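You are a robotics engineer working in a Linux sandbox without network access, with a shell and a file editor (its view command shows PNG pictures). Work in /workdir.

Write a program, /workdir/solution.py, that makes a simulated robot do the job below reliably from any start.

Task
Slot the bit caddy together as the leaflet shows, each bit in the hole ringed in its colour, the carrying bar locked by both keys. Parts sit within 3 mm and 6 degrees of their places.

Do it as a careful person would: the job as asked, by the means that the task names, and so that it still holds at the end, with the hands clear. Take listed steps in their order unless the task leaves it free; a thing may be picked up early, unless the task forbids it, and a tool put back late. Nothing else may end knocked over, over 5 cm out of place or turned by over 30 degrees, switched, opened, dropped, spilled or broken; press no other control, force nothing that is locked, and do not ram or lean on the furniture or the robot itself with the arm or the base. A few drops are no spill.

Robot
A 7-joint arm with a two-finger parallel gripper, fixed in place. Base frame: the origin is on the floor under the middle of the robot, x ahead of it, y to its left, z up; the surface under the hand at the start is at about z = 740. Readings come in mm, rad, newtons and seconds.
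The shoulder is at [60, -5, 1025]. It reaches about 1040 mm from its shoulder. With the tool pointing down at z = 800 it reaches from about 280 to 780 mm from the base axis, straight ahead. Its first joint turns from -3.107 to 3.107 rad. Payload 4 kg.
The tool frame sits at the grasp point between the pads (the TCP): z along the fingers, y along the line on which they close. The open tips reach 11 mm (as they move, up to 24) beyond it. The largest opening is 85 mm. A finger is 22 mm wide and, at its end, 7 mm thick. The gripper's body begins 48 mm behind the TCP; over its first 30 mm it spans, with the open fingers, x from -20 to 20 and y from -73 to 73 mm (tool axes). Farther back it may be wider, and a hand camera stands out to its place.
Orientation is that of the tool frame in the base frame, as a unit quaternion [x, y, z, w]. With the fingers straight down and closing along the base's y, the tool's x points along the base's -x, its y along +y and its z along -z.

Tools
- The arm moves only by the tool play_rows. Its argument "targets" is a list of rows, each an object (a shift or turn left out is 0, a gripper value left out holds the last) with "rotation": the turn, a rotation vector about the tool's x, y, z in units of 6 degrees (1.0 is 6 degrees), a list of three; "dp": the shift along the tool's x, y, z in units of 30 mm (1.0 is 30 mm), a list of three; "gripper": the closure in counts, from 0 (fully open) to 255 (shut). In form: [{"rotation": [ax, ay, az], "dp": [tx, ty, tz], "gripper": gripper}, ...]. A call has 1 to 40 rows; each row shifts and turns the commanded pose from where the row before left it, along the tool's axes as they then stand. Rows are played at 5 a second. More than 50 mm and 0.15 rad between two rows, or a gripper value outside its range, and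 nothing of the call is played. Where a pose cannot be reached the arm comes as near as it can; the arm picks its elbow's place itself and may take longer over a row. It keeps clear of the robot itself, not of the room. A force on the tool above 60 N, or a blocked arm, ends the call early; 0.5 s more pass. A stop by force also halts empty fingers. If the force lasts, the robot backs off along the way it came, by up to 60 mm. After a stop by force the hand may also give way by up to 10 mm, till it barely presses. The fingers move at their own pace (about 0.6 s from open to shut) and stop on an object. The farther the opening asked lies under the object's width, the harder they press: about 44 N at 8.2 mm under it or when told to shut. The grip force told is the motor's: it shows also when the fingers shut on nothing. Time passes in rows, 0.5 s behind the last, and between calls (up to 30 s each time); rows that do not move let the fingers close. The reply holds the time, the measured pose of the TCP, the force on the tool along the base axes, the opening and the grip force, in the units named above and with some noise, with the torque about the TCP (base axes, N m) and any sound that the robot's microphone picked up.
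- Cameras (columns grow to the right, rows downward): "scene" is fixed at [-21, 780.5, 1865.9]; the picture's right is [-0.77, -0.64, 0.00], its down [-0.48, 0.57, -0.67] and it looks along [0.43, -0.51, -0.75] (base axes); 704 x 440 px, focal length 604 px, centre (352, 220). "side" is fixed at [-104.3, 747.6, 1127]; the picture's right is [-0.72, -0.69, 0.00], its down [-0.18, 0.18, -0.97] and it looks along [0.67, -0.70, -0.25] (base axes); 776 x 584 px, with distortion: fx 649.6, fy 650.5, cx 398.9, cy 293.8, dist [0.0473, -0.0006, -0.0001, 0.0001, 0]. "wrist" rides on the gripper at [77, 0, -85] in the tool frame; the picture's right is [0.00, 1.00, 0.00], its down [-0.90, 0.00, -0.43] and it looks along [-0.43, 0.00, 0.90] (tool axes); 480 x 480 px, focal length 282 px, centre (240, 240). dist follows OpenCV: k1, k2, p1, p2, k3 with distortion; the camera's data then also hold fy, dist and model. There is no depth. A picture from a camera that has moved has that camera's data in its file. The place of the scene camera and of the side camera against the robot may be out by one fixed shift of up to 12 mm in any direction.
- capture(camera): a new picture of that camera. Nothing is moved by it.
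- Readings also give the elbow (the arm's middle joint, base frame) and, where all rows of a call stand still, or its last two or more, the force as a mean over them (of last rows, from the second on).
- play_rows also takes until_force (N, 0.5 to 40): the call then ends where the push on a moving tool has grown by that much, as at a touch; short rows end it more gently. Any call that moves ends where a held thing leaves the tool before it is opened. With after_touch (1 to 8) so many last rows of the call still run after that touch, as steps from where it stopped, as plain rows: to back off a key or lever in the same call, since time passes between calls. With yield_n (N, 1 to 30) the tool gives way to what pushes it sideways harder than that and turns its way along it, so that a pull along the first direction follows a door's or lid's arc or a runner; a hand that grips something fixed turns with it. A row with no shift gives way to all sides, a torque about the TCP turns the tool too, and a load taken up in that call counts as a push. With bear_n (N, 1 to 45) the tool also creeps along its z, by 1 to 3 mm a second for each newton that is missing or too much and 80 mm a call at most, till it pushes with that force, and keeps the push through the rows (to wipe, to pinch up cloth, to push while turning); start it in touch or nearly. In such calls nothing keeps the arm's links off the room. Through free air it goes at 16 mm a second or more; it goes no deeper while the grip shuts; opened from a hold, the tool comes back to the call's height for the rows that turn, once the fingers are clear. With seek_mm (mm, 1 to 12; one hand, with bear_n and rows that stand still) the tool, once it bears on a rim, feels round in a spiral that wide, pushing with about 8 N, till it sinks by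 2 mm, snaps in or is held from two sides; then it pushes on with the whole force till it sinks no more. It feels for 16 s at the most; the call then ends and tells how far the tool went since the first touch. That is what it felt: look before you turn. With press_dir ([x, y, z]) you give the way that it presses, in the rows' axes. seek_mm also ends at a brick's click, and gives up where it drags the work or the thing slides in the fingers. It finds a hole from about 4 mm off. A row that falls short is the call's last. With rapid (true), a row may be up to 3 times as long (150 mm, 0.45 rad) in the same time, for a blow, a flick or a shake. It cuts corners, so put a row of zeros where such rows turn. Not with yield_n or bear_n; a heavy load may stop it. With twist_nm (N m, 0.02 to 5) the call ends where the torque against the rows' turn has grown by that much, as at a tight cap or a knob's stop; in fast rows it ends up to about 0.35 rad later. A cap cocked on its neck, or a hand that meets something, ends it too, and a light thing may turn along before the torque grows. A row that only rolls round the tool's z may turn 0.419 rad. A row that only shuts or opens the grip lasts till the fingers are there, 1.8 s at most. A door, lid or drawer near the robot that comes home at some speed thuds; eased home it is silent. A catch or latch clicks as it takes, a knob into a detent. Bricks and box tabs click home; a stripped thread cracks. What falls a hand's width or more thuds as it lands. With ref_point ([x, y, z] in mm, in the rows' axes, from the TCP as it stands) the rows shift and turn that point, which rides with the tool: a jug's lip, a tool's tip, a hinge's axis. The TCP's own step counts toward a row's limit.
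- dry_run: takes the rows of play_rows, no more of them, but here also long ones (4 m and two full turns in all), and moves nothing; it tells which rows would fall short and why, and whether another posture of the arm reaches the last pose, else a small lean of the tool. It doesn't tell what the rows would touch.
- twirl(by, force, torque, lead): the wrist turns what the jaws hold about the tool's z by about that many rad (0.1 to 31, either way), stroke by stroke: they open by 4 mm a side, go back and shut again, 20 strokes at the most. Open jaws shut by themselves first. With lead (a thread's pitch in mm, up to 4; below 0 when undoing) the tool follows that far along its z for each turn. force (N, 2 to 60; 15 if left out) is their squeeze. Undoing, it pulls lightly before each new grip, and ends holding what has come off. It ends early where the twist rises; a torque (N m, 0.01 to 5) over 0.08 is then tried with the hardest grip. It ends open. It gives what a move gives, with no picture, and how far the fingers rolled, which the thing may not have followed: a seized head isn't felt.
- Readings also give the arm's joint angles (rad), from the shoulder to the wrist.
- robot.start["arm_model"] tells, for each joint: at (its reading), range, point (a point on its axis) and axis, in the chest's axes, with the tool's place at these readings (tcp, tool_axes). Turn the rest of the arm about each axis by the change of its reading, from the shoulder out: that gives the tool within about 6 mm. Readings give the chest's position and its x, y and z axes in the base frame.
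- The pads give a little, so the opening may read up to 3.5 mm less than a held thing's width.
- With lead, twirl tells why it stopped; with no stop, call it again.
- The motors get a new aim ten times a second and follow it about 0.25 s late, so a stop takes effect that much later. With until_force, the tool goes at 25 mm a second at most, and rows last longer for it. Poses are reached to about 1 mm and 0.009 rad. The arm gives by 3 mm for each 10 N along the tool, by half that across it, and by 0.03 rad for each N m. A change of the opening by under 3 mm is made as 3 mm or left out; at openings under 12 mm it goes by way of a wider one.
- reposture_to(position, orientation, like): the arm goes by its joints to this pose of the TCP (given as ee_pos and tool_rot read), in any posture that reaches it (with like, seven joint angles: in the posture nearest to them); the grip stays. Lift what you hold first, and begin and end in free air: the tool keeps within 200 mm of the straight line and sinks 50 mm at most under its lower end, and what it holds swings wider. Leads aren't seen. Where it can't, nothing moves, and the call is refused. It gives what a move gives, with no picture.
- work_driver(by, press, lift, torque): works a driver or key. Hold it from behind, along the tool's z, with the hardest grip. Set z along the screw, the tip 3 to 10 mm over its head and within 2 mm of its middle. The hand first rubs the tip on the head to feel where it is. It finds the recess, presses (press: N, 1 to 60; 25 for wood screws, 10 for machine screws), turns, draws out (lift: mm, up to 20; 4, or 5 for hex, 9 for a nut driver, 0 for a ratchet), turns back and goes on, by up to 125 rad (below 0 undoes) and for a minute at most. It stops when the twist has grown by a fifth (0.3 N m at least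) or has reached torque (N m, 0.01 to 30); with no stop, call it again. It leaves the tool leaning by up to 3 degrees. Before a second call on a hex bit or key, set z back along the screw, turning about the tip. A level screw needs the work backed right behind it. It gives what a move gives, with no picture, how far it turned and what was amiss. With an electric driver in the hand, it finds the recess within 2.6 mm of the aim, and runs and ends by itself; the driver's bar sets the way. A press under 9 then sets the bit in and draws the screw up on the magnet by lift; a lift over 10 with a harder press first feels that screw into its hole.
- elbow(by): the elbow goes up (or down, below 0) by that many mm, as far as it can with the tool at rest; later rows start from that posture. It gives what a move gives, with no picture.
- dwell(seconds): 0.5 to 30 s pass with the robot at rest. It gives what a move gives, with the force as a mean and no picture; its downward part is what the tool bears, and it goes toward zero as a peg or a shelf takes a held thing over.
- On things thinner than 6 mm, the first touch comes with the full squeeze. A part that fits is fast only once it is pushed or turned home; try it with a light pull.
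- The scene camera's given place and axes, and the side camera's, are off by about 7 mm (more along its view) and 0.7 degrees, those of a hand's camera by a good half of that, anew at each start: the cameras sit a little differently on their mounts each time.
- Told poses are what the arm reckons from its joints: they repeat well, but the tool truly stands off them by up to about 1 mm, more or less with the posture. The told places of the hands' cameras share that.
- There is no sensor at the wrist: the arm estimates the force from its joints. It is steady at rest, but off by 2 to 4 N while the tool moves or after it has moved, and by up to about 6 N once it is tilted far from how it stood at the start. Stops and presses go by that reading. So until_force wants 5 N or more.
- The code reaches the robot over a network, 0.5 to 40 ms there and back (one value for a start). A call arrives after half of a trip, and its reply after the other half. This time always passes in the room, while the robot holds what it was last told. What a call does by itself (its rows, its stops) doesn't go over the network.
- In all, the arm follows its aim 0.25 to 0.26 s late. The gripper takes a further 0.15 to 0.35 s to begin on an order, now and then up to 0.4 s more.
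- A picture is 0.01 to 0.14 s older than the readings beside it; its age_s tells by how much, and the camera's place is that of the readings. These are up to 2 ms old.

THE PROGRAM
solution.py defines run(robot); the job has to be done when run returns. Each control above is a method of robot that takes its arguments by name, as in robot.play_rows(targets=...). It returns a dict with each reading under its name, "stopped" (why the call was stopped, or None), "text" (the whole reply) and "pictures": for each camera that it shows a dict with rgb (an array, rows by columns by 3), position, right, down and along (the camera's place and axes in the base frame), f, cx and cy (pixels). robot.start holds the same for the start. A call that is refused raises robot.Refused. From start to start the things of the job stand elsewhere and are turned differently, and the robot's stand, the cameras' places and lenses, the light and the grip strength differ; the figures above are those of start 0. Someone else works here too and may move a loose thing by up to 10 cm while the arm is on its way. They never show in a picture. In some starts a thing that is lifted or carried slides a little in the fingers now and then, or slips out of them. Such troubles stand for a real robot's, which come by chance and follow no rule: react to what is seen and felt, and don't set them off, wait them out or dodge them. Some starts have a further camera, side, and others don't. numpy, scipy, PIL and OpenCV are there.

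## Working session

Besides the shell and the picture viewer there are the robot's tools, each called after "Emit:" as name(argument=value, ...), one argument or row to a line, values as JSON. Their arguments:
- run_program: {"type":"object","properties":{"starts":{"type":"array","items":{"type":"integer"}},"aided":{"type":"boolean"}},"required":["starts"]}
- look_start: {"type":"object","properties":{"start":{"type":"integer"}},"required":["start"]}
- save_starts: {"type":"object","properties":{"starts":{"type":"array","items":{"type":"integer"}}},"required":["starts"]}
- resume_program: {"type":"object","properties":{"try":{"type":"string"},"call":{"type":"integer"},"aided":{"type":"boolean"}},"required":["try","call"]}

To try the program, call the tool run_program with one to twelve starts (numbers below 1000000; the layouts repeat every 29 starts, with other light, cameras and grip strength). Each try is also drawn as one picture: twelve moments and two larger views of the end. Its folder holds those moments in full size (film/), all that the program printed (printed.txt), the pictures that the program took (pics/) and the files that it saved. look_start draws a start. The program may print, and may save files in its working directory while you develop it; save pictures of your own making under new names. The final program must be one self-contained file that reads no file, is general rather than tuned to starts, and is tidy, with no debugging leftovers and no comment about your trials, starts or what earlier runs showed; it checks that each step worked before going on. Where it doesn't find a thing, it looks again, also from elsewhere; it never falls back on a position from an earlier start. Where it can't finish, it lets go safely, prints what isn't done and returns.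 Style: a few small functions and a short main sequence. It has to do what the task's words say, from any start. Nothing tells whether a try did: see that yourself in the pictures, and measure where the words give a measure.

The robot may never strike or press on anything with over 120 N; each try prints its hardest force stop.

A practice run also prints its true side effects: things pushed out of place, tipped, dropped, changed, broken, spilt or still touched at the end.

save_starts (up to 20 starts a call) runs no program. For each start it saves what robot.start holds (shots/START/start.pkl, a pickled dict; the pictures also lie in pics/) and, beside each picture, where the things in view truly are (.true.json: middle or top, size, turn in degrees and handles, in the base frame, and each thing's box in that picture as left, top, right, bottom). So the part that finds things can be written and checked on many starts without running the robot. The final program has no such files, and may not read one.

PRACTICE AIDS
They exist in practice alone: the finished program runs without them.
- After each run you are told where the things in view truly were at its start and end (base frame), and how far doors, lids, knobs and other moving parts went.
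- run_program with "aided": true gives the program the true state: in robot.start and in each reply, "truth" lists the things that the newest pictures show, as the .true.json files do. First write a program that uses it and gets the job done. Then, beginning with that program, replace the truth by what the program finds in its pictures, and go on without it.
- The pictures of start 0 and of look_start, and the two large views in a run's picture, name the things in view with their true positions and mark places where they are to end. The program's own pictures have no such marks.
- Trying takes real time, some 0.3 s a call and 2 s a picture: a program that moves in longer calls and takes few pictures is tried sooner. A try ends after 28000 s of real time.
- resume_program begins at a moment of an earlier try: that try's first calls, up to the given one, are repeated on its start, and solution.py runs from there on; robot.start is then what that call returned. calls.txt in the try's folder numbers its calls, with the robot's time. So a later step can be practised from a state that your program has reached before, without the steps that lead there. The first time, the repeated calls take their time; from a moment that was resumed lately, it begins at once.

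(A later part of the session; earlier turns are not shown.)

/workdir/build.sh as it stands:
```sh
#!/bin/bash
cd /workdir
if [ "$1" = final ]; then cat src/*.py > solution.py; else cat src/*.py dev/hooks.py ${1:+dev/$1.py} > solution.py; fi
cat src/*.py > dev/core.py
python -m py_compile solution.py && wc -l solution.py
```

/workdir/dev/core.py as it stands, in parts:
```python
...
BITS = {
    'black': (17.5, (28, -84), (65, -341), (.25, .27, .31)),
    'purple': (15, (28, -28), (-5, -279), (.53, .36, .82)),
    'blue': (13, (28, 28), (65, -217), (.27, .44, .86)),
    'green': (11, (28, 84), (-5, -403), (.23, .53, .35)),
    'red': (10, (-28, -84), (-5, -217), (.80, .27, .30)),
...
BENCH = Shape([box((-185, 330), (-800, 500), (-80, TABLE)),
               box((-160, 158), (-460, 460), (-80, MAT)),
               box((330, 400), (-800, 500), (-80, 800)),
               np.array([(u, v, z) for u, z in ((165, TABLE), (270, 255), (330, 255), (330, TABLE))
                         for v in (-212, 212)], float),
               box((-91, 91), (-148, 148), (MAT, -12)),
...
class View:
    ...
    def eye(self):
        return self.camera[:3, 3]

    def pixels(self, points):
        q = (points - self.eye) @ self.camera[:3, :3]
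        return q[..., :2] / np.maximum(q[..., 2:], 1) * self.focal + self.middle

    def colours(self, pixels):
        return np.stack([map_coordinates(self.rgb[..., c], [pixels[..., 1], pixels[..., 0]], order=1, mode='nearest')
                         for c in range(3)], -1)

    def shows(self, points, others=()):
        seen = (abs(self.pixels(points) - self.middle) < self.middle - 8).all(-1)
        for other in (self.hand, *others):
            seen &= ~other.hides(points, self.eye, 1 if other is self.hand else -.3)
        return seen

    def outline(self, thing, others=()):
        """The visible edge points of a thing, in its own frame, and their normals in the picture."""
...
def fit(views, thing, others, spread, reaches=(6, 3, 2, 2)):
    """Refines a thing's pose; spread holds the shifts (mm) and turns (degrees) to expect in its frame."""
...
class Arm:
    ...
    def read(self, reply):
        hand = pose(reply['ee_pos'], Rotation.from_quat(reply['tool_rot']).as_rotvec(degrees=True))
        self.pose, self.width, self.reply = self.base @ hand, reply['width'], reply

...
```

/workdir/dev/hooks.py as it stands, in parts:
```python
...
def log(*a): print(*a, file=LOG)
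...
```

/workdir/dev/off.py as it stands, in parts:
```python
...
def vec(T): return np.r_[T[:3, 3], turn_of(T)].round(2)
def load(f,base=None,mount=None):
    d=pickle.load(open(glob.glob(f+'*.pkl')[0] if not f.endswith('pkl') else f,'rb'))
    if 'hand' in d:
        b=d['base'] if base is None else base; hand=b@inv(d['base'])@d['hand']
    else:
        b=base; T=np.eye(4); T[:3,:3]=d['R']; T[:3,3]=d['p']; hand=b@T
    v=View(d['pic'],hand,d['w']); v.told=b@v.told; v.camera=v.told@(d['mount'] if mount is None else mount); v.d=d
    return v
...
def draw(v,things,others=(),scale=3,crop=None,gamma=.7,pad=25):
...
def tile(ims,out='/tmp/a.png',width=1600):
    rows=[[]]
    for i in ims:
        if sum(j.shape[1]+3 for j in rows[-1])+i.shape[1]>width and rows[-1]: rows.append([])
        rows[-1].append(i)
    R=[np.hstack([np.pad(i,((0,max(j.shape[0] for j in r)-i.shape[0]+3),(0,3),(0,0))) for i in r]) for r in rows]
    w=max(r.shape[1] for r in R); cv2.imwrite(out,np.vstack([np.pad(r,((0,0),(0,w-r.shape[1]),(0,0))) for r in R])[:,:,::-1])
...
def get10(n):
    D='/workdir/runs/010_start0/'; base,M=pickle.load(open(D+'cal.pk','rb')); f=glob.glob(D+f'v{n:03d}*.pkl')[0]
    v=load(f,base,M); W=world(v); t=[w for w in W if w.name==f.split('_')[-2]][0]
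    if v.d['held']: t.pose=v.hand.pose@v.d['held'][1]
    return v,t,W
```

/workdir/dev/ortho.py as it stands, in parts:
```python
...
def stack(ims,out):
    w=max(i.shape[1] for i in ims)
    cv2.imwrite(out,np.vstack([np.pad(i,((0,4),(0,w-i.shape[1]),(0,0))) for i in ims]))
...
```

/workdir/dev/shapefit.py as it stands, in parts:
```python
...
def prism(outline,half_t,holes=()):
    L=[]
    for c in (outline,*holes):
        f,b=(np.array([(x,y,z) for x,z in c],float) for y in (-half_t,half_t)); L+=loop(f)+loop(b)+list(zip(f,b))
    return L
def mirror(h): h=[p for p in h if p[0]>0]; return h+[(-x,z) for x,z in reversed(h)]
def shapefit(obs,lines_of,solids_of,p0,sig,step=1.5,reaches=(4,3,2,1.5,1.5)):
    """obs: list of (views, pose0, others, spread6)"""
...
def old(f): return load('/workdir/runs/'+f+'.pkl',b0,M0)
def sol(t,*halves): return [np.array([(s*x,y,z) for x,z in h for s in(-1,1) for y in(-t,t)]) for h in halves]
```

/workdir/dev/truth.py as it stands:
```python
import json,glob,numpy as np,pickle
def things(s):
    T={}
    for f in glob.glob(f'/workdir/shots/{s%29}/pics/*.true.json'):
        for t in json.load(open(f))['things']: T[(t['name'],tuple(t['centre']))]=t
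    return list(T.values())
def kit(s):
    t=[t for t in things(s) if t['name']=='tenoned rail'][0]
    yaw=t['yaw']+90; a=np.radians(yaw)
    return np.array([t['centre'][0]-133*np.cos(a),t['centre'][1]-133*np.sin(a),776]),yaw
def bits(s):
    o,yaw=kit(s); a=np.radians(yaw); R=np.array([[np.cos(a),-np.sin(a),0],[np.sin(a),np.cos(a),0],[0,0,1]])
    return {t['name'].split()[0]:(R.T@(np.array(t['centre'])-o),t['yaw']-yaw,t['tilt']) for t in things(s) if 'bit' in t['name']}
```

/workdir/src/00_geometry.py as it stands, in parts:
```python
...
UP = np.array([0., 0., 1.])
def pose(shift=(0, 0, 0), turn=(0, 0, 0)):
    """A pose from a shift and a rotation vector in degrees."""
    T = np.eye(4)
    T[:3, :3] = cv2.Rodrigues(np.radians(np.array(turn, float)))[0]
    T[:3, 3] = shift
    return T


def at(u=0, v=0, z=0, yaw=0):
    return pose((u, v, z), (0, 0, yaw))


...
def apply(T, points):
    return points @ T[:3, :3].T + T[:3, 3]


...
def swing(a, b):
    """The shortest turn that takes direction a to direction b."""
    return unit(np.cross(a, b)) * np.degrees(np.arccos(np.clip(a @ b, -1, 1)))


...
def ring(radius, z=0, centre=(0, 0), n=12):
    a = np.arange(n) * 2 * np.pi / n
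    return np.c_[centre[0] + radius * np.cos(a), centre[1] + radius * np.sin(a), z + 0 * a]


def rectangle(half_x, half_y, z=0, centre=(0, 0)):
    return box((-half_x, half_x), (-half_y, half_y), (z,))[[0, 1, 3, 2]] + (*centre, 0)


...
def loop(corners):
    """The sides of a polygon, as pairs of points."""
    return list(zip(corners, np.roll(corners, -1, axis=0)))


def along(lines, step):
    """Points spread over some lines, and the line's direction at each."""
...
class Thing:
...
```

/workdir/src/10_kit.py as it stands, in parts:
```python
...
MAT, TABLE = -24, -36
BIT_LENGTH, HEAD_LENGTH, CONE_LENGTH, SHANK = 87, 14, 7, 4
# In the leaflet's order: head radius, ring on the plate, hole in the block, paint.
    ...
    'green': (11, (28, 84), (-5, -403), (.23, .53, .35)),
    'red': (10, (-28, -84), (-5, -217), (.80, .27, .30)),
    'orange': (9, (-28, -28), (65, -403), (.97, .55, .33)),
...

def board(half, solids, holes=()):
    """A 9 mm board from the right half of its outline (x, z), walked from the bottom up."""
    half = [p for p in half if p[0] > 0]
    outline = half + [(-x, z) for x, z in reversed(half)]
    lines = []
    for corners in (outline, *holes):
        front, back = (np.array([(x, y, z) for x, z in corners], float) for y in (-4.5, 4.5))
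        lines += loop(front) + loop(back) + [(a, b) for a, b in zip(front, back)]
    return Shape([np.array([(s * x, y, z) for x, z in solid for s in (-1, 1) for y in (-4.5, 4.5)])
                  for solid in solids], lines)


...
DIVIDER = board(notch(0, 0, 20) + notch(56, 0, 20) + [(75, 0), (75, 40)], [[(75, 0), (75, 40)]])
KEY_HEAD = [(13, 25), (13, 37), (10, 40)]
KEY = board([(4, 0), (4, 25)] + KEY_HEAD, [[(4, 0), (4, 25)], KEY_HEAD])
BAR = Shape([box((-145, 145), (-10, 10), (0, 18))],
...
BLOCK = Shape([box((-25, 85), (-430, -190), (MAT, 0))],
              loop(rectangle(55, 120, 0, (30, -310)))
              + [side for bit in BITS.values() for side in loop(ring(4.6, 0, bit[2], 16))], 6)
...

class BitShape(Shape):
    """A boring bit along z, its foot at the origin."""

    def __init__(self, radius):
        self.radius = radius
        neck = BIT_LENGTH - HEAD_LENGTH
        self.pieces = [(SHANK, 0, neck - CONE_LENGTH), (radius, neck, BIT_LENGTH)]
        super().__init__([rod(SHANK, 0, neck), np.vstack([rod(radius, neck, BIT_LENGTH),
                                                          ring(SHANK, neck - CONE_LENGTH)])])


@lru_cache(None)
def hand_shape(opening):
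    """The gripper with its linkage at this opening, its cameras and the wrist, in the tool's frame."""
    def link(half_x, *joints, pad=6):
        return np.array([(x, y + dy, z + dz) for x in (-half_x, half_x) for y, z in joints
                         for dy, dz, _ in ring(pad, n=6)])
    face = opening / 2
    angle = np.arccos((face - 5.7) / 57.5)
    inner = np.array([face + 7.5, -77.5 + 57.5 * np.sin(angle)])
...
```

View /tmp/a.png

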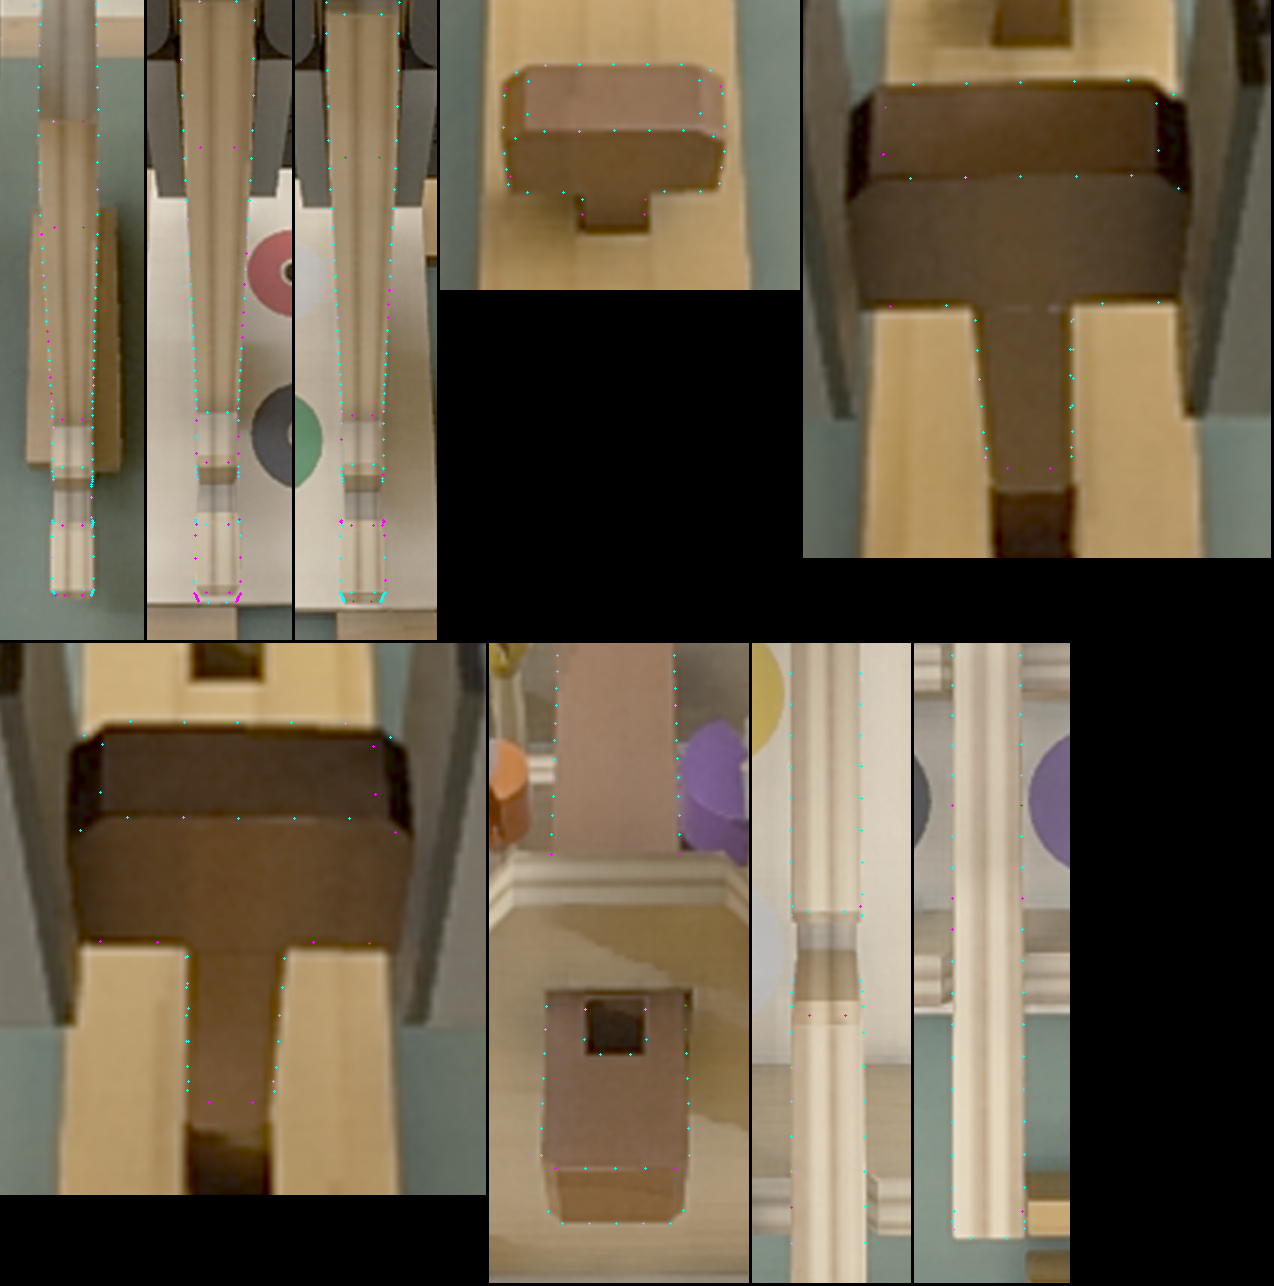

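```bash
cd /workdir/dev; sed -i "s/v=View(d\['pic'\],hand,d\['w'\])/v=View(d['pic'],hand,d.get('w',85))/" off.py; sed -i "s#^b0=.*#b0,M0=pickle.load(open('/workdir/runs/010_start0/cal.pk','rb'))#" shapefit.py; rm /tmp/a.png; python - <<'E'
from shapefit import *
def kl(p): w,l,h,a,c,t,e=p; return prism(mirror([(w-e,0),(w,e),(w,l),(a,l),(a,l+h-c),(a-c,l+h)]),t)
def ks(p): w,l,h,a,c,t,e=p; return sol(t,[(w-e,0),(w,e),(w,l)],[(a,l),(a,l+h-c),(a-c,l+h)])
bench=[Thing('b',BENCH)]
A=[old('005_start0/key%d'%i) for i in range(3)]+[old('009_start0/keyside')]
v68=get10(68)[0]; v72=get10(72)[0]
obs=[(A+[v68],at(-105,-252,-26),bench,(2,2,3,1,1,1)),(A+[v68,v72],at(-105,-318,-26),bench,(2,2,3,1,1,1))]
for n in (69,73):
    v,t,W=get10(n); fit([v],t,W,(2,2,1,.01,1,1)); obs.append(([v],t.pose@at(z=-2),[],(1,1,1,.3,1,1)))
p,Ts=shapefit(obs,kl,ks,(4,28,14,13,3,4.5,1),(1,3,2,.5,1,1,.5)); print('key',p.round(2)); [print(vec(t.pose)) for t in Ts]
for o,t in zip(obs[2:],Ts[2:]): print(vec(inv(o[0][0].hand.pose)@t.pose))
ims=[draw(v,[Ts[k]],bench,4,pad=10,gamma=.55) for v in A for k in (0,1) if len(v.outline(Ts[k],bench)[0])>20]+[draw(obs[i][0][0],[Ts[i]],[],4,pad=10,gamma=.55) for i in (2,3)]
tile(ims)
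E
```

```text
key [ 4.02 28.5  15.13 12.86  2.67  4.45  0.64]
[-106.31 -251.07  -27.87    0.95    1.16   -1.12]
[-105.06 -318.73  -24.1     0.63   -0.57   -0.38]
[-104.9  -251.27    6.3    -0.01    1.94   -0.05]
[-105.4  -318.45    6.3    -0.27    1.92    0.46]
[  -5.39   -0.26   51.91 -125.96 -126.48   -2.33]
[  -2.71    0.54   52.73  125.61 -126.58    1.45]
```

View /tmp/a.png

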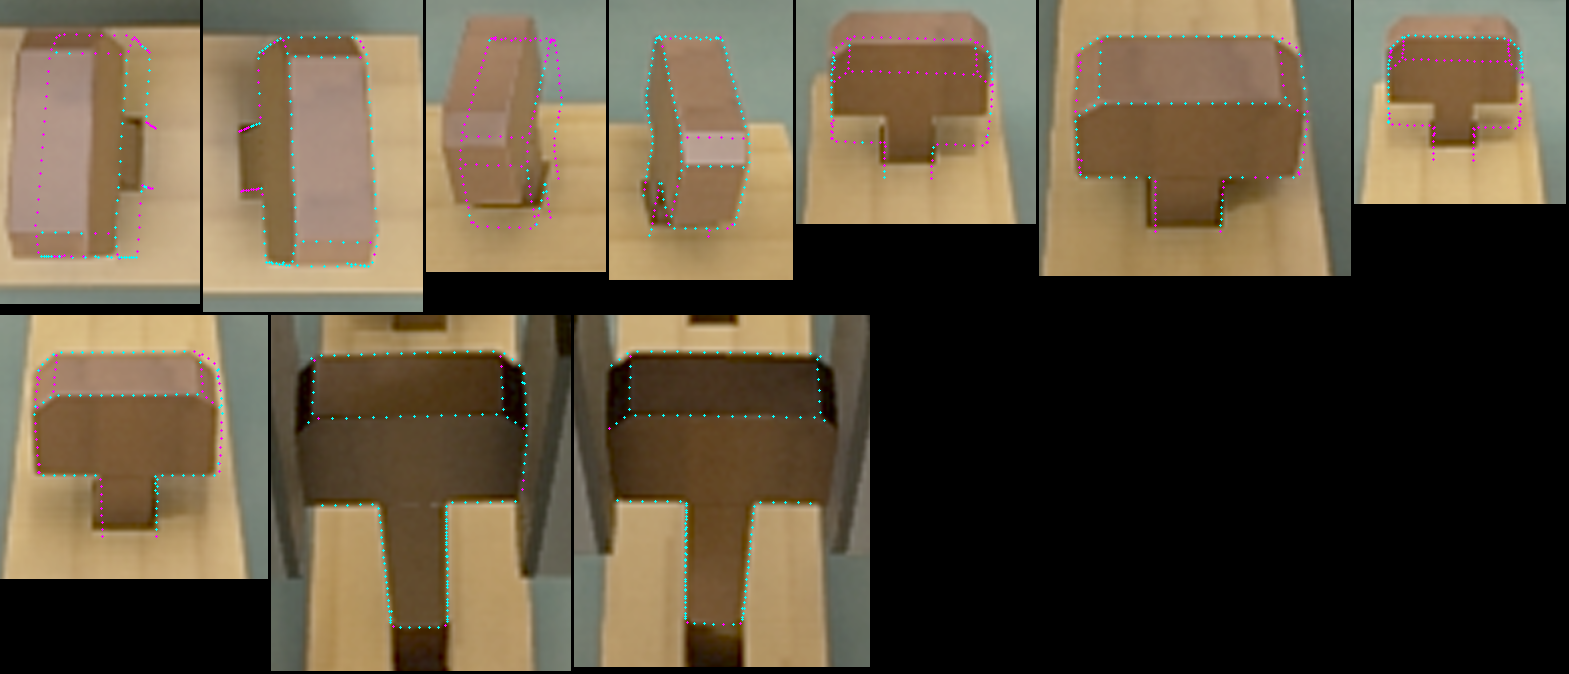

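```bash
cd /workdir/dev; rm /tmp/a.png; python - <<'E'
from shapefit import *
def kl(p): w,l,h,a,c,t,e=p; return prism(mirror([(w-e,0),(w,e),(w,l),(a,l),(a,l+h-c),(a-c,l+h)]),t)
def ks(p): w,l,h,a,c,t,e=p; return sol(t,[(w-e,0),(w,e),(w,l)],[(a,l),(a,l+h-c),(a-c,l+h)])
bench=[Thing('b',BENCH)]
A=[old('005_start0/key%d'%i) for i in range(3)]+[old('009_start0/keyside')]
v68=get10(68)[0]; v72=get10(72)[0]
obs=[(A+[v68],at(-106,-253,-24),bench,(2,2,.1,1,1,1)),(A+[v68,v72],at(-105,-318,-24),bench,(2,2,.1,1,1,1))]
for n,y in ((69,-252.5),(73,-318.5)):
    v,t,W=get10(n); obs.append(([v],at(-105.5,y,v.hand.pose[2,3]-50.2),[],(1,1,.3,.3,1,1)))
p,Ts=shapefit(obs,kl,ks,(4,28.5,15,13,3,4.5,1),(1,3,2,.5,1,1,.5),reaches=(6,4,3,2,1.5,1.5)); print('key',p.round(2)); [print(vec(t.pose)) for t in Ts]
ims=[draw(obs[i][0][0],[Ts[i]],[],4,pad=10,gamma=.55) for i in (2,3)]
# bar
def bl(p):
    L,w,h,c,x,a,b=p; out=[(L-c,-w),(L,-w+c),(L,w-c),(L-c,w),(c-L,w),(-L,w-c),(-L,c-w),(c-L,-w)]
    top,bot=(np.array([(*q,z) for q in out]) for z in (0,-h))
    return loop(top)+loop(bot)+list(zip(top,bot))+[s for k in(-1,1) for s in loop(rectangle(a,b,0,(k*x,0)))]
def bs(p): return [np.array(bl(p)[:16]).reshape(-1,3)]
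B=[old('005_start0/bar%d'%i) for i in range(4)]+[old('009_start0/barend'),get10(62)[0]]
v67,t,W=get10(67)
p,Ts=shapefit([(B,at(-133.5,1,4,90),bench,(2,2,2,.3,.3,.5)),([v67],at(0,1,108,90),[w for w in W if w.name!='bar'],(2,2,1,.3,.3,.5))],bl,bs,(145,10,18,2,122,5,4.35),(2,.5,2,1,2,1,1),2); print('bar',p.round(2)); [print(vec(t.pose)) for t in Ts]
ims+=[draw(B[4],[Ts[0]],bench,2.5,pad=10)[-500:]]
# gable
def gh(p): tw,th,L,H,nx,nw,nb,c,x1,x2,z2,x3,z3,ww,w0,w1=p; return [(tw,0),(tw,th),(L,th),(L,H),(nx+nw+c,H),(nx+nw,H-c),(nx+nw,nb),(nx-nw,nb),(nx-nw,H-c),(nx-nw-c,H),(x1,H),(x2,z2),(x3,z3)]
def gl(p): ww,w0,w1=p[-3:]; return prism(mirror(gh(p)),4.5,[[(-ww,w0),(ww,w0),(ww,w1),(-ww,w1)]])
def gs(p): h=gh(p); return sol(4.5,h[:2],h[2:4],h[-3:])
G=[old('005_start0/gab0'),old('005_start0/gab1'),old('009_start0/window'),get10(6)[0],old('007_start0/g_above')]
W=[w for w in get10(6)[2] if w.name!='gable1']
p,Ts=shapefit([(G,at(-56.3,370,-24),W,(2,2,.1,.5,.1,.5))],gl,gs,(30,20,75,60,56,4.75,40,1.5,39,25,134,14,148,10.4,110.5,129.5),[1]*8+[2]*5+[1]*3,2); print('gable',p.round(2),vec(Ts[0].pose))
ims+=[draw(G[i],Ts,W,2,pad=10)[-700:] for i in (0,2)]
tile(ims)
E
```

```text
key [ 3.99 28.41 15.02 12.76  2.74  4.41  0.59]
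[-105.82 -249.71  -23.92   -0.44    0.45    0.1 ]
[-105.04 -318.77  -23.94    0.56   -0.76   -0.25]
[-104.88 -250.38    7.68   -0.26    1.97    0.05]
[-105.35 -319.97    8.29   -0.19    1.87    0.31]
bar [144.81   9.83  17.5    1.83 122.01   5.04   4.29]
[-133.83    0.78    4.28    0.49    0.55   90.07]
[ -0.02   0.52 109.69  -0.12  -0.13  89.83]
gable [ 29.84  22.38  74.11  61.65  55.16   4.6   41.94   0.46  39.49  25.77 131.87  14.1  148.49  10.33 111.9  131.18] [-56.01 370.03 -23.9   -0.02   0.04   0.15]
```

View /tmp/a.png

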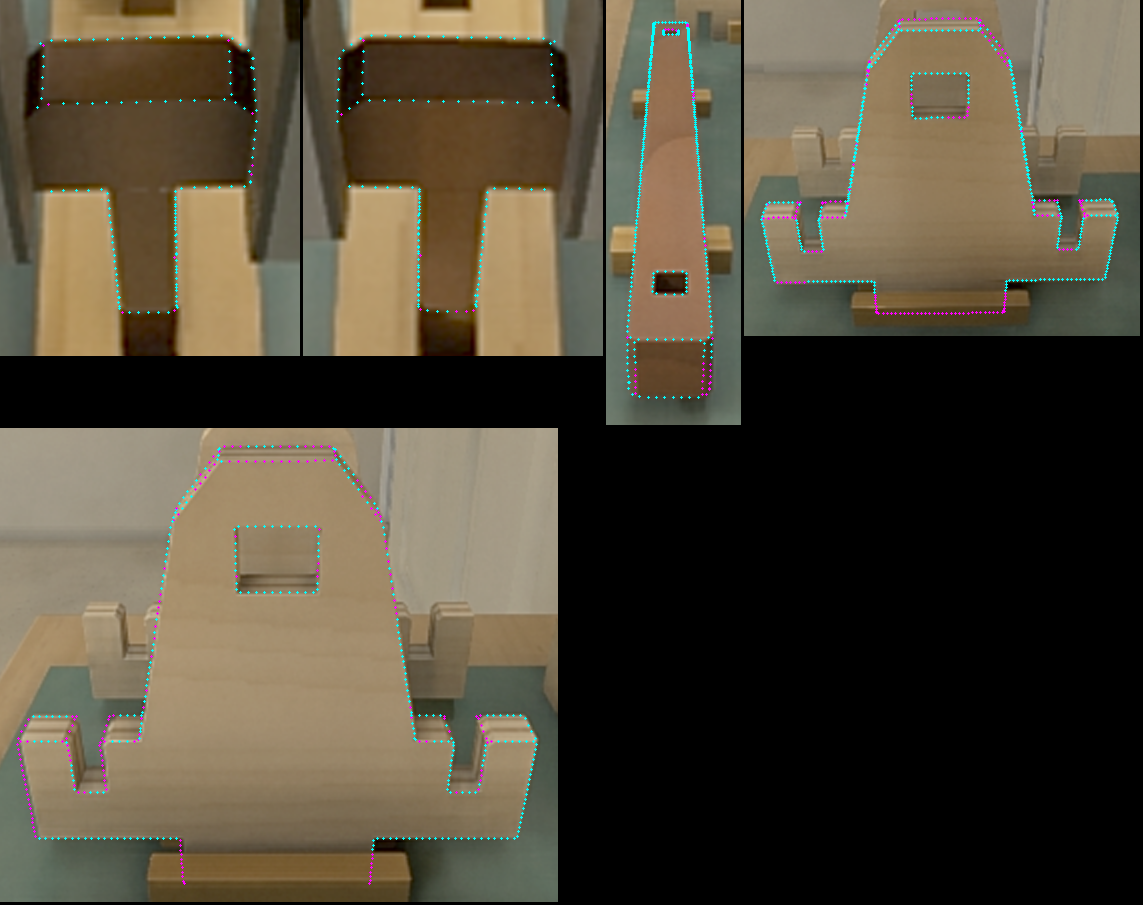

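```bash
cd /workdir
cd dev; python - <<'E'
from shapefit import *
ims=[]
def crop(v,c,s=2): return cv2.resize((255*(v.rgb[c[1]:c[3],c[0]:c[2]]/255)**.7).astype(np.uint8),None,fx=s,fy=s,interpolation=cv2.INTER_CUBIC)[::-1,::-1]
for f in ('blue','green'): ims.append(crop(old('009_start0/'+f),(120,100,360,330)))
for n in (38,39,40,58,59,60): ims.append(crop(get10(n)[0],(160,170,320,400)))
tile(ims,width=1650)
E
```

```text
(no output)
```

View /tmp/a.png

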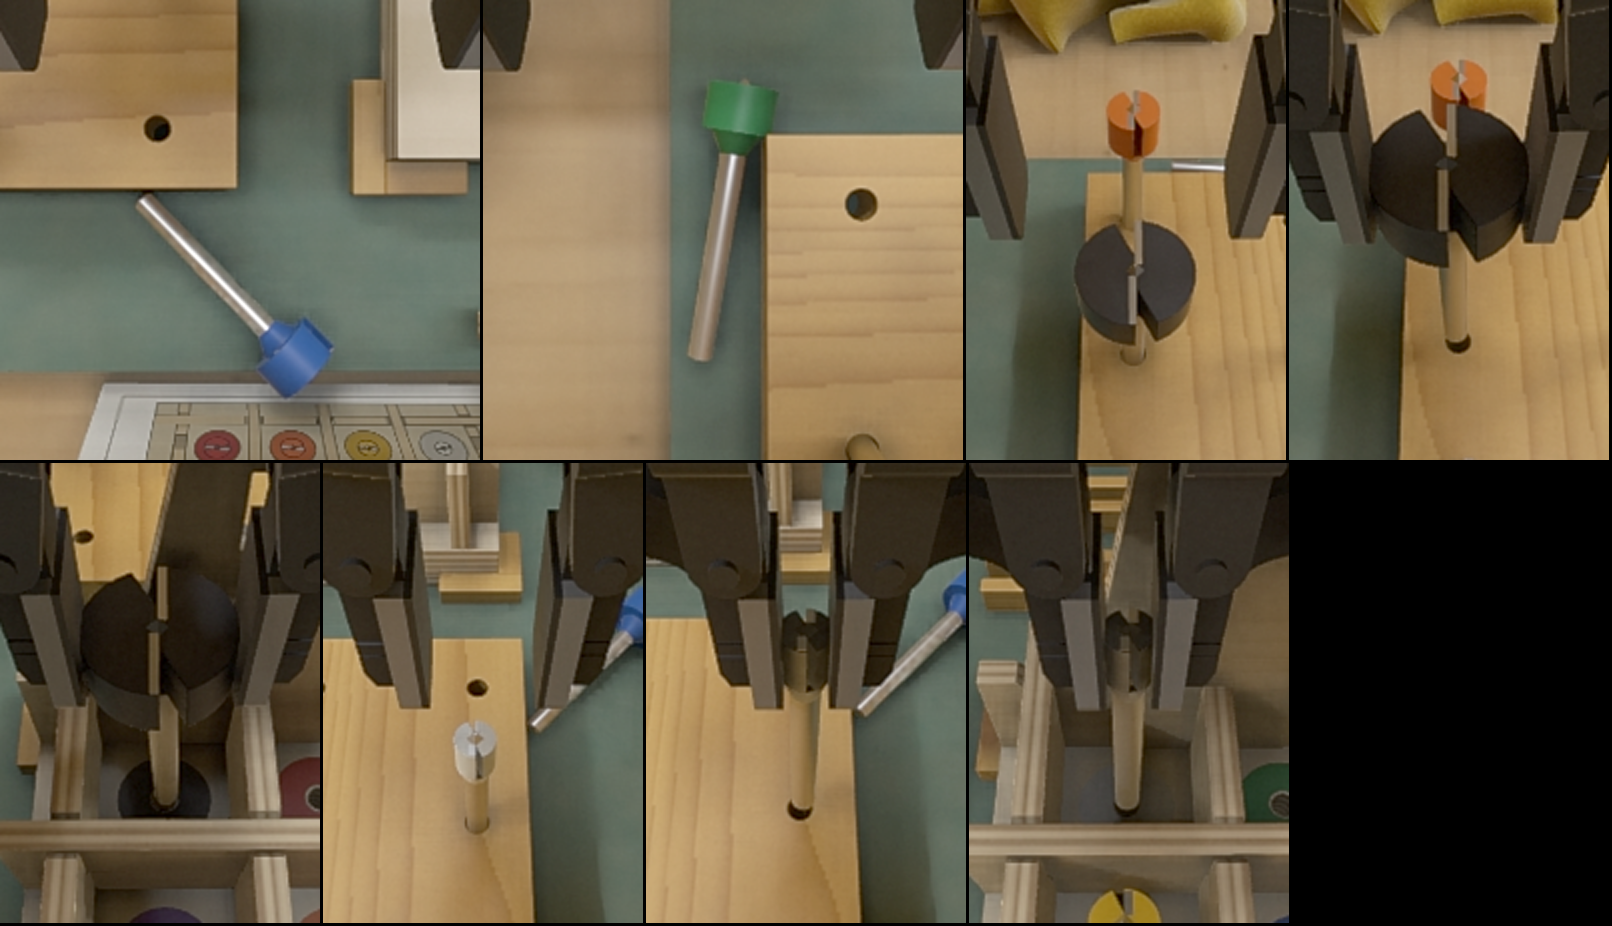

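```bash
cd /workdir/dev; cat > surv.py <<'E'
from off import *
import truth
SS=[1,2,3,7,10,12,13,15,17,19,21,23]
def survey(s,names=('over','b0','b1','b2','b3')):
    D=f'/workdir/runs/008_start{s}/'; o,yaw=truth.kit(s); b=inv(at(*o,yaw)); he=pickle.load(open(D+'he.pkl','rb')); M=pose(he[:3],np.degrees(he[3:6]))
    return [load(D+n+'.pkl',b,M) for n in names]
def white(s):
    v=survey(s,['c1'])[0]; P=np.array([(u,w,0.) for u in(-60,60) for w in range(-90,91,10)]); P=P[v.shows(P)]
    return np.median(v.colours(v.pixels(P)),0)
def axes(s):
    return {n:(c,np.array([np.sin(np.radians(y))*np.sin(np.radians(t)),-np.cos(np.radians(y))*np.sin(np.radians(t)),np.cos(np.radians(t))])) for n,(c,y,t) in truth.bits(s).items()}
E
python - <<'E'
from surv import *
def feat(c): l=np.log(c+.01); return np.stack([l[...,0]-l[...,1],l[...,2]-l[...,1],l.mean(-1)],-1)
S={}; TR={}
for s in SS:
    V=survey(s); w=white(s); c1=survey(s,['c1'])[0]; out=f"{s} white {w.round()}"
    for n,(c,a) in axes(s).items():
        best=None
        for sg in (1,-1):
            b=a*(sg,sg,1); h=c+36.5*b; r=BITS[n][0]
            d=np.random.default_rng(0).uniform(-.5,.5,(60,3))*min(r,12)
            C=np.vstack([v.colours(v.pixels(h+d))/w for v in V if v.shows(h[None])[0]]); F=feat(C)
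            e=norm(np.median(F,0)-feat(np.array(BITS[n][3])*.75))
            if best is None or e<best[0]: best=(e,F,b)
        S.setdefault(n,[]).append(best[1]); TR[s,n]=(c,best[2])
        P=ring(12,0,BITS[n][1]); S.setdefault('ring '+n,[]).append(feat(c1.colours(c1.pixels(P))/w))
    for n,P in dict(mat=[(-140,-400,-24),(30,-170,-24),(-60,-190,-24),(100,-440,-24)],table=[(200,-300,-36),(200,-450,-36),(30,-490,-36)],block=[(30,-250,0),(30,-370,0)],key=[(-105,-250,20)]).items():
        P=np.array(P,float); S.setdefault(n,[]).append(feat(np.vstack([v.colours(v.pixels(P[v.shows(P)]))/w for v in V])))
    print(out,end='; ')
print()
for n,L in S.items():
    A=np.vstack(L); m=np.array([np.median(x,0) for x in L])
    print(n.ljust(12),'med',np.median(A,0).round(2),'p20',np.percentile(A,20,0).round(2),'p80',np.percentile(A,80,0).round(2),'sd over starts',m.std(0).round(2))
pickle.dump(TR,open('bittruth.pk','wb'))
E
```

```text
1 white [236. 218. 176.]; 2 white [211. 186. 144.]; 3 white [188. 169. 133.]; 7 white [181. 168. 138.]; 10 white [195. 173. 138.]; 12 white [242. 220. 181.]; 13 white [254. 238. 198.]; 15 white [244. 235. 203.]; 17 white [203. 191. 157.]; 19 white [238. 215. 176.]; 21 white [254. 240. 193.]; 23 white [253. 244. 206.]; 
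white        med [-0.03  0.09 -0.18] p20 [-0.05 -0.03 -0.5 ] p80 [0.04 0.12 0.07] sd over starts [0.02 0.02 0.08]
ring white   med [-0.04  0.1  -0.1 ] p20 [-0.06  0.08 -0.18] p80 [-0.01  0.11 -0.03] sd over starts [0.02 0.02 0.07]
yellow       med [ 0.14 -0.69 -0.5 ] p20 [ 0.07 -1.1  -0.79] p80 [ 0.19 -0.23 -0.26] sd over starts [0.02 0.08 0.08]
ring yellow  med [ 0.19 -1.17 -0.83] p20 [ 0.16 -1.33 -0.99] p80 [ 0.22 -1.08 -0.64] sd over starts [0.03 0.09 0.15]
orange       med [ 0.55 -0.41 -0.7 ] p20 [ 0.38 -0.78 -0.96] p80 [ 0.65 -0.15 -0.51] sd over starts [0.02 0.03 0.09]
ring orange  med [ 0.62 -0.55 -0.8 ] p20 [ 0.6  -0.61 -0.89] p80 [ 0.65 -0.49 -0.71] sd over starts [0.02 0.05 0.11]
red          med [ 0.57  0.09 -0.57] p20 [ 0.22  0.01 -0.96] p80 [ 0.81  0.13 -0.39] sd over starts [0.07 0.02 0.09]
ring red     med [ 0.85  0.04 -0.83] p20 [ 0.82  0.01 -0.89] p80 [ 0.89  0.06 -0.78] sd over starts [0.03 0.02 0.06]
green        med [-0.71 -0.38 -1.03] p20 [-0.86 -0.5  -1.37] p80 [-0.23 -0.21 -0.8 ] sd over starts [0.21 0.15 0.15]
ring green   med [-0.7  -0.35 -0.86] p20 [-0.73 -0.38 -0.92] p80 [-0.64 -0.33 -0.81] sd over starts [0.05 0.02 0.06]
blue         med [-0.42  0.63 -0.83] p20 [-0.56  0.48 -1.13] p80 [-0.27  0.71 -0.62] sd over starts [0.11 0.19 0.13]
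ring blue    med [-0.42  0.65 -0.79] p20 [-0.46  0.61 -0.91] p80 [-0.36  0.67 -0.69] sd over starts [0.05 0.03 0.1 ]
purple       med [ 0.3   0.68 -0.76] p20 [ 0.11 -0.02 -1.18] p80 [ 0.44  0.83 -0.57] sd over starts [0.21 0.29 0.13]
ring purple  med [ 0.3   0.71 -0.68] p20 [ 0.28  0.67 -0.75] p80 [ 0.33  0.75 -0.59] sd over starts [0.02 0.04 0.08]
black        med [-0.02  0.09 -1.24] p20 [-0.07 -0.03 -1.65] p80 [ 0.04  0.15 -0.81] sd over starts [0.06 0.04 0.24]
ring black   med [-0.03  0.14 -1.08] p20 [-0.06  0.12 -1.16] p80 [ 0.02  0.16 -1.01] sd over starts [0.03 0.02 0.08]
mat          med [-0.22 -0.04 -0.75] p20 [-0.24 -0.07 -0.9 ] p80 [-0.18 -0.02 -0.66] sd over starts [0.02 0.02 0.07]
table        med [ 0.15 -0.24 -0.41] p20 [ 0.14 -0.27 -0.49] p80 [ 0.17 -0.22 -0.34] sd over starts [0.02 0.02 0.06]
block        med [ 0.2  -0.41 -0.4 ] p20 [ 0.18 -0.5  -0.52] p80 [ 0.23 -0.35 -0.33] sd over starts [0.01 0.04 0.05]
key          med [ 0.29 -0.16 -0.71] p20 [ 0.25 -0.2  -1.08] p80 [ 0.32 -0.11 -0.63] sd over starts [0.03 0.03 0.11]
```

```bash
cd /workdir; python - <<'E'
s=open('src/10_kit.py').read()
s=s.replace("(.80, .27, .30)","(.72, .31, .33)")
s=s.replace("""KEY_HEAD = [(13, 25), (13, 37), (10, 40)]
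KEY = board([(4, 0), (4, 25)] + KEY_HEAD, [[(4, 0), (4, 25)], KEY_HEAD])""","""KEY_STEM, KEY_HEAD = [(4, 0), (4, 28.5)], [(13, 28.5), (13, 40.5), (10, 43.5)]
KEY = board(KEY_STEM + KEY_HEAD, [KEY_STEM, KEY_HEAD], step=2)""")
s=s.replace("def board(half, solids, holes=()):","def board(half, solids, holes=(), step=3):").replace("for solid in solids], lines)","for solid in solids], lines, step)")
a=s.index("class BitShape"); b=s.index("@lru_cache")
s=s[:a]+'''class BitShape(Shape):
    """A boring bit along z, its foot at the origin: shank, cone and head."""

    def __init__(self, radius):
        self.radius, neck = radius, .45 * radius + 2.5
        self.pieces = [(SHANK, 0, SHANK, CONE), (SHANK + .5, CONE, neck, HEAD), (radius, HEAD, radius, BIT_LENGTH)]
        super().__init__([np.vstack([ring(r0, z0), ring(r1, z1)]) for r0, z0, r1, z1 in self.pieces])

    def edges(self, eye):
        lines = loop(ring(SHANK, 0, n=16)) + loop(ring(self.radius, HEAD, n=32))
        lines += loop(ring(self.radius, BIT_LENGTH, n=32))
        for r0, z0, r1, z1 in self.pieces:
            spread = np.arccos(min(r0 / (norm(eye[:2]) + 1e-9), 1))
            for a in np.arctan2(eye[1], eye[0]) + np.array([-spread, spread]):
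                lines.append([np.array([r * np.cos(a), r * np.sin(a), z]) for r, z in ((r0, z0), (r1, z1))])
        return along(lines, 2.5)


'''+s[b:]
s=s.replace("BIT_LENGTH, HEAD_LENGTH, CONE_LENGTH, SHANK = 87, 14, 7, 4","SHANK, CONE, HEAD, BIT_LENGTH = 4, 66, 73, 87     # a bit's shank radius, and heights over its foot")
open('src/10_kit.py','w').write(s)
E
./build.sh t1; cd dev; python - <<'E'
from shapefit import *
# refit poses of close-up bits and look at residual geometry
ims=[]
def axis_pose(c,a): return pose(c-43.5*a,swing(UP,a))
import surv
A=surv.axes(0)
for f,n,sg in (('blue','blue',1),('green','green',1)):
    V=[old('009_start0/'+f),old('005_start0/'+n+'0')]; c,a=A[n]; best=None
    for sg in(1,-1):
        t=Thing(n,BitShape(BITS[n][0]),axis_pose(c,a*(sg,sg,1))); s=fit(V,t,[Thing('b',BLOCK)],(2,2,2,2,2,0),(8,5,3,2,2))
        if best is None or s>best[0]: best=(s,t)
    print(n,best[0],vec(best[1].pose),apply(best[1].pose,43.5*UP).round(1),c)
    ims+=[draw(v,[best[1]],[Thing('b',BLOCK)],4,pad=8) for v in V]
for k in (38,40,42,44,46,48,58,60):
    v,t,W=get10(k); p0=t.pose; s=fit([v],t,W,(1,1,.5,1,1,0),(3,2,2)); print(k,t.name,round(s,2),vec(inv(p0)@t.pose),apply(inv(p0)@t.pose,80*UP).round(1)); ims.append(draw(v,[t],W,4,pad=8,gamma=.5))
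tile(ims)
E
```

```text
654 solution.py
blue 0.4314516129032258 [  93.22 -228.75  -20.32  -61.72   56.13    0.92] [ 122.  -196.5  -15.3] [ 120. -195.  -15.]
green 0.6796536796536796 [  44.25 -449.69  -21.17  -14.15  -84.03    0.6 ] [   1.5 -442.8  -17.5] [   2. -443.  -16.]
38 black 0.81 [ 0.06  0.17 -0.21 -0.16 -0.09  0.  ] [-0.1  0.4 79.8]
40 black 0.83 [-1.03  1.44  0.09  1.64  0.15  0.  ] [-0.8 -0.9 80.1]
42 purple 0.76 [ 0.11  0.58 -0.12  0.32 -0.04  0.  ] [ 0.1  0.1 79.9]
44 purple 0.82 [-0.85  0.69  0.25  1.29 -0.3   0.  ] [-1.3 -1.1 80.2]
46 red 0.83 [-0.01  0.28 -0.11  0.05  0.03  0.  ] [ 0.   0.2 79.9]
48 red 0.83 [-1.01  1.13  0.05  1.7  -0.12  0.  ] [-1.2 -1.2 80. ]
58 white 0.8 [-0.02  0.13  0.08  0.37 -0.34  0.  ] [-0.5 -0.4 80.1]
60 white 0.86 [ 0.65 -0.48  0.01 -0.38  0.1   0.  ] [ 0.8  0.1 80. ]
```

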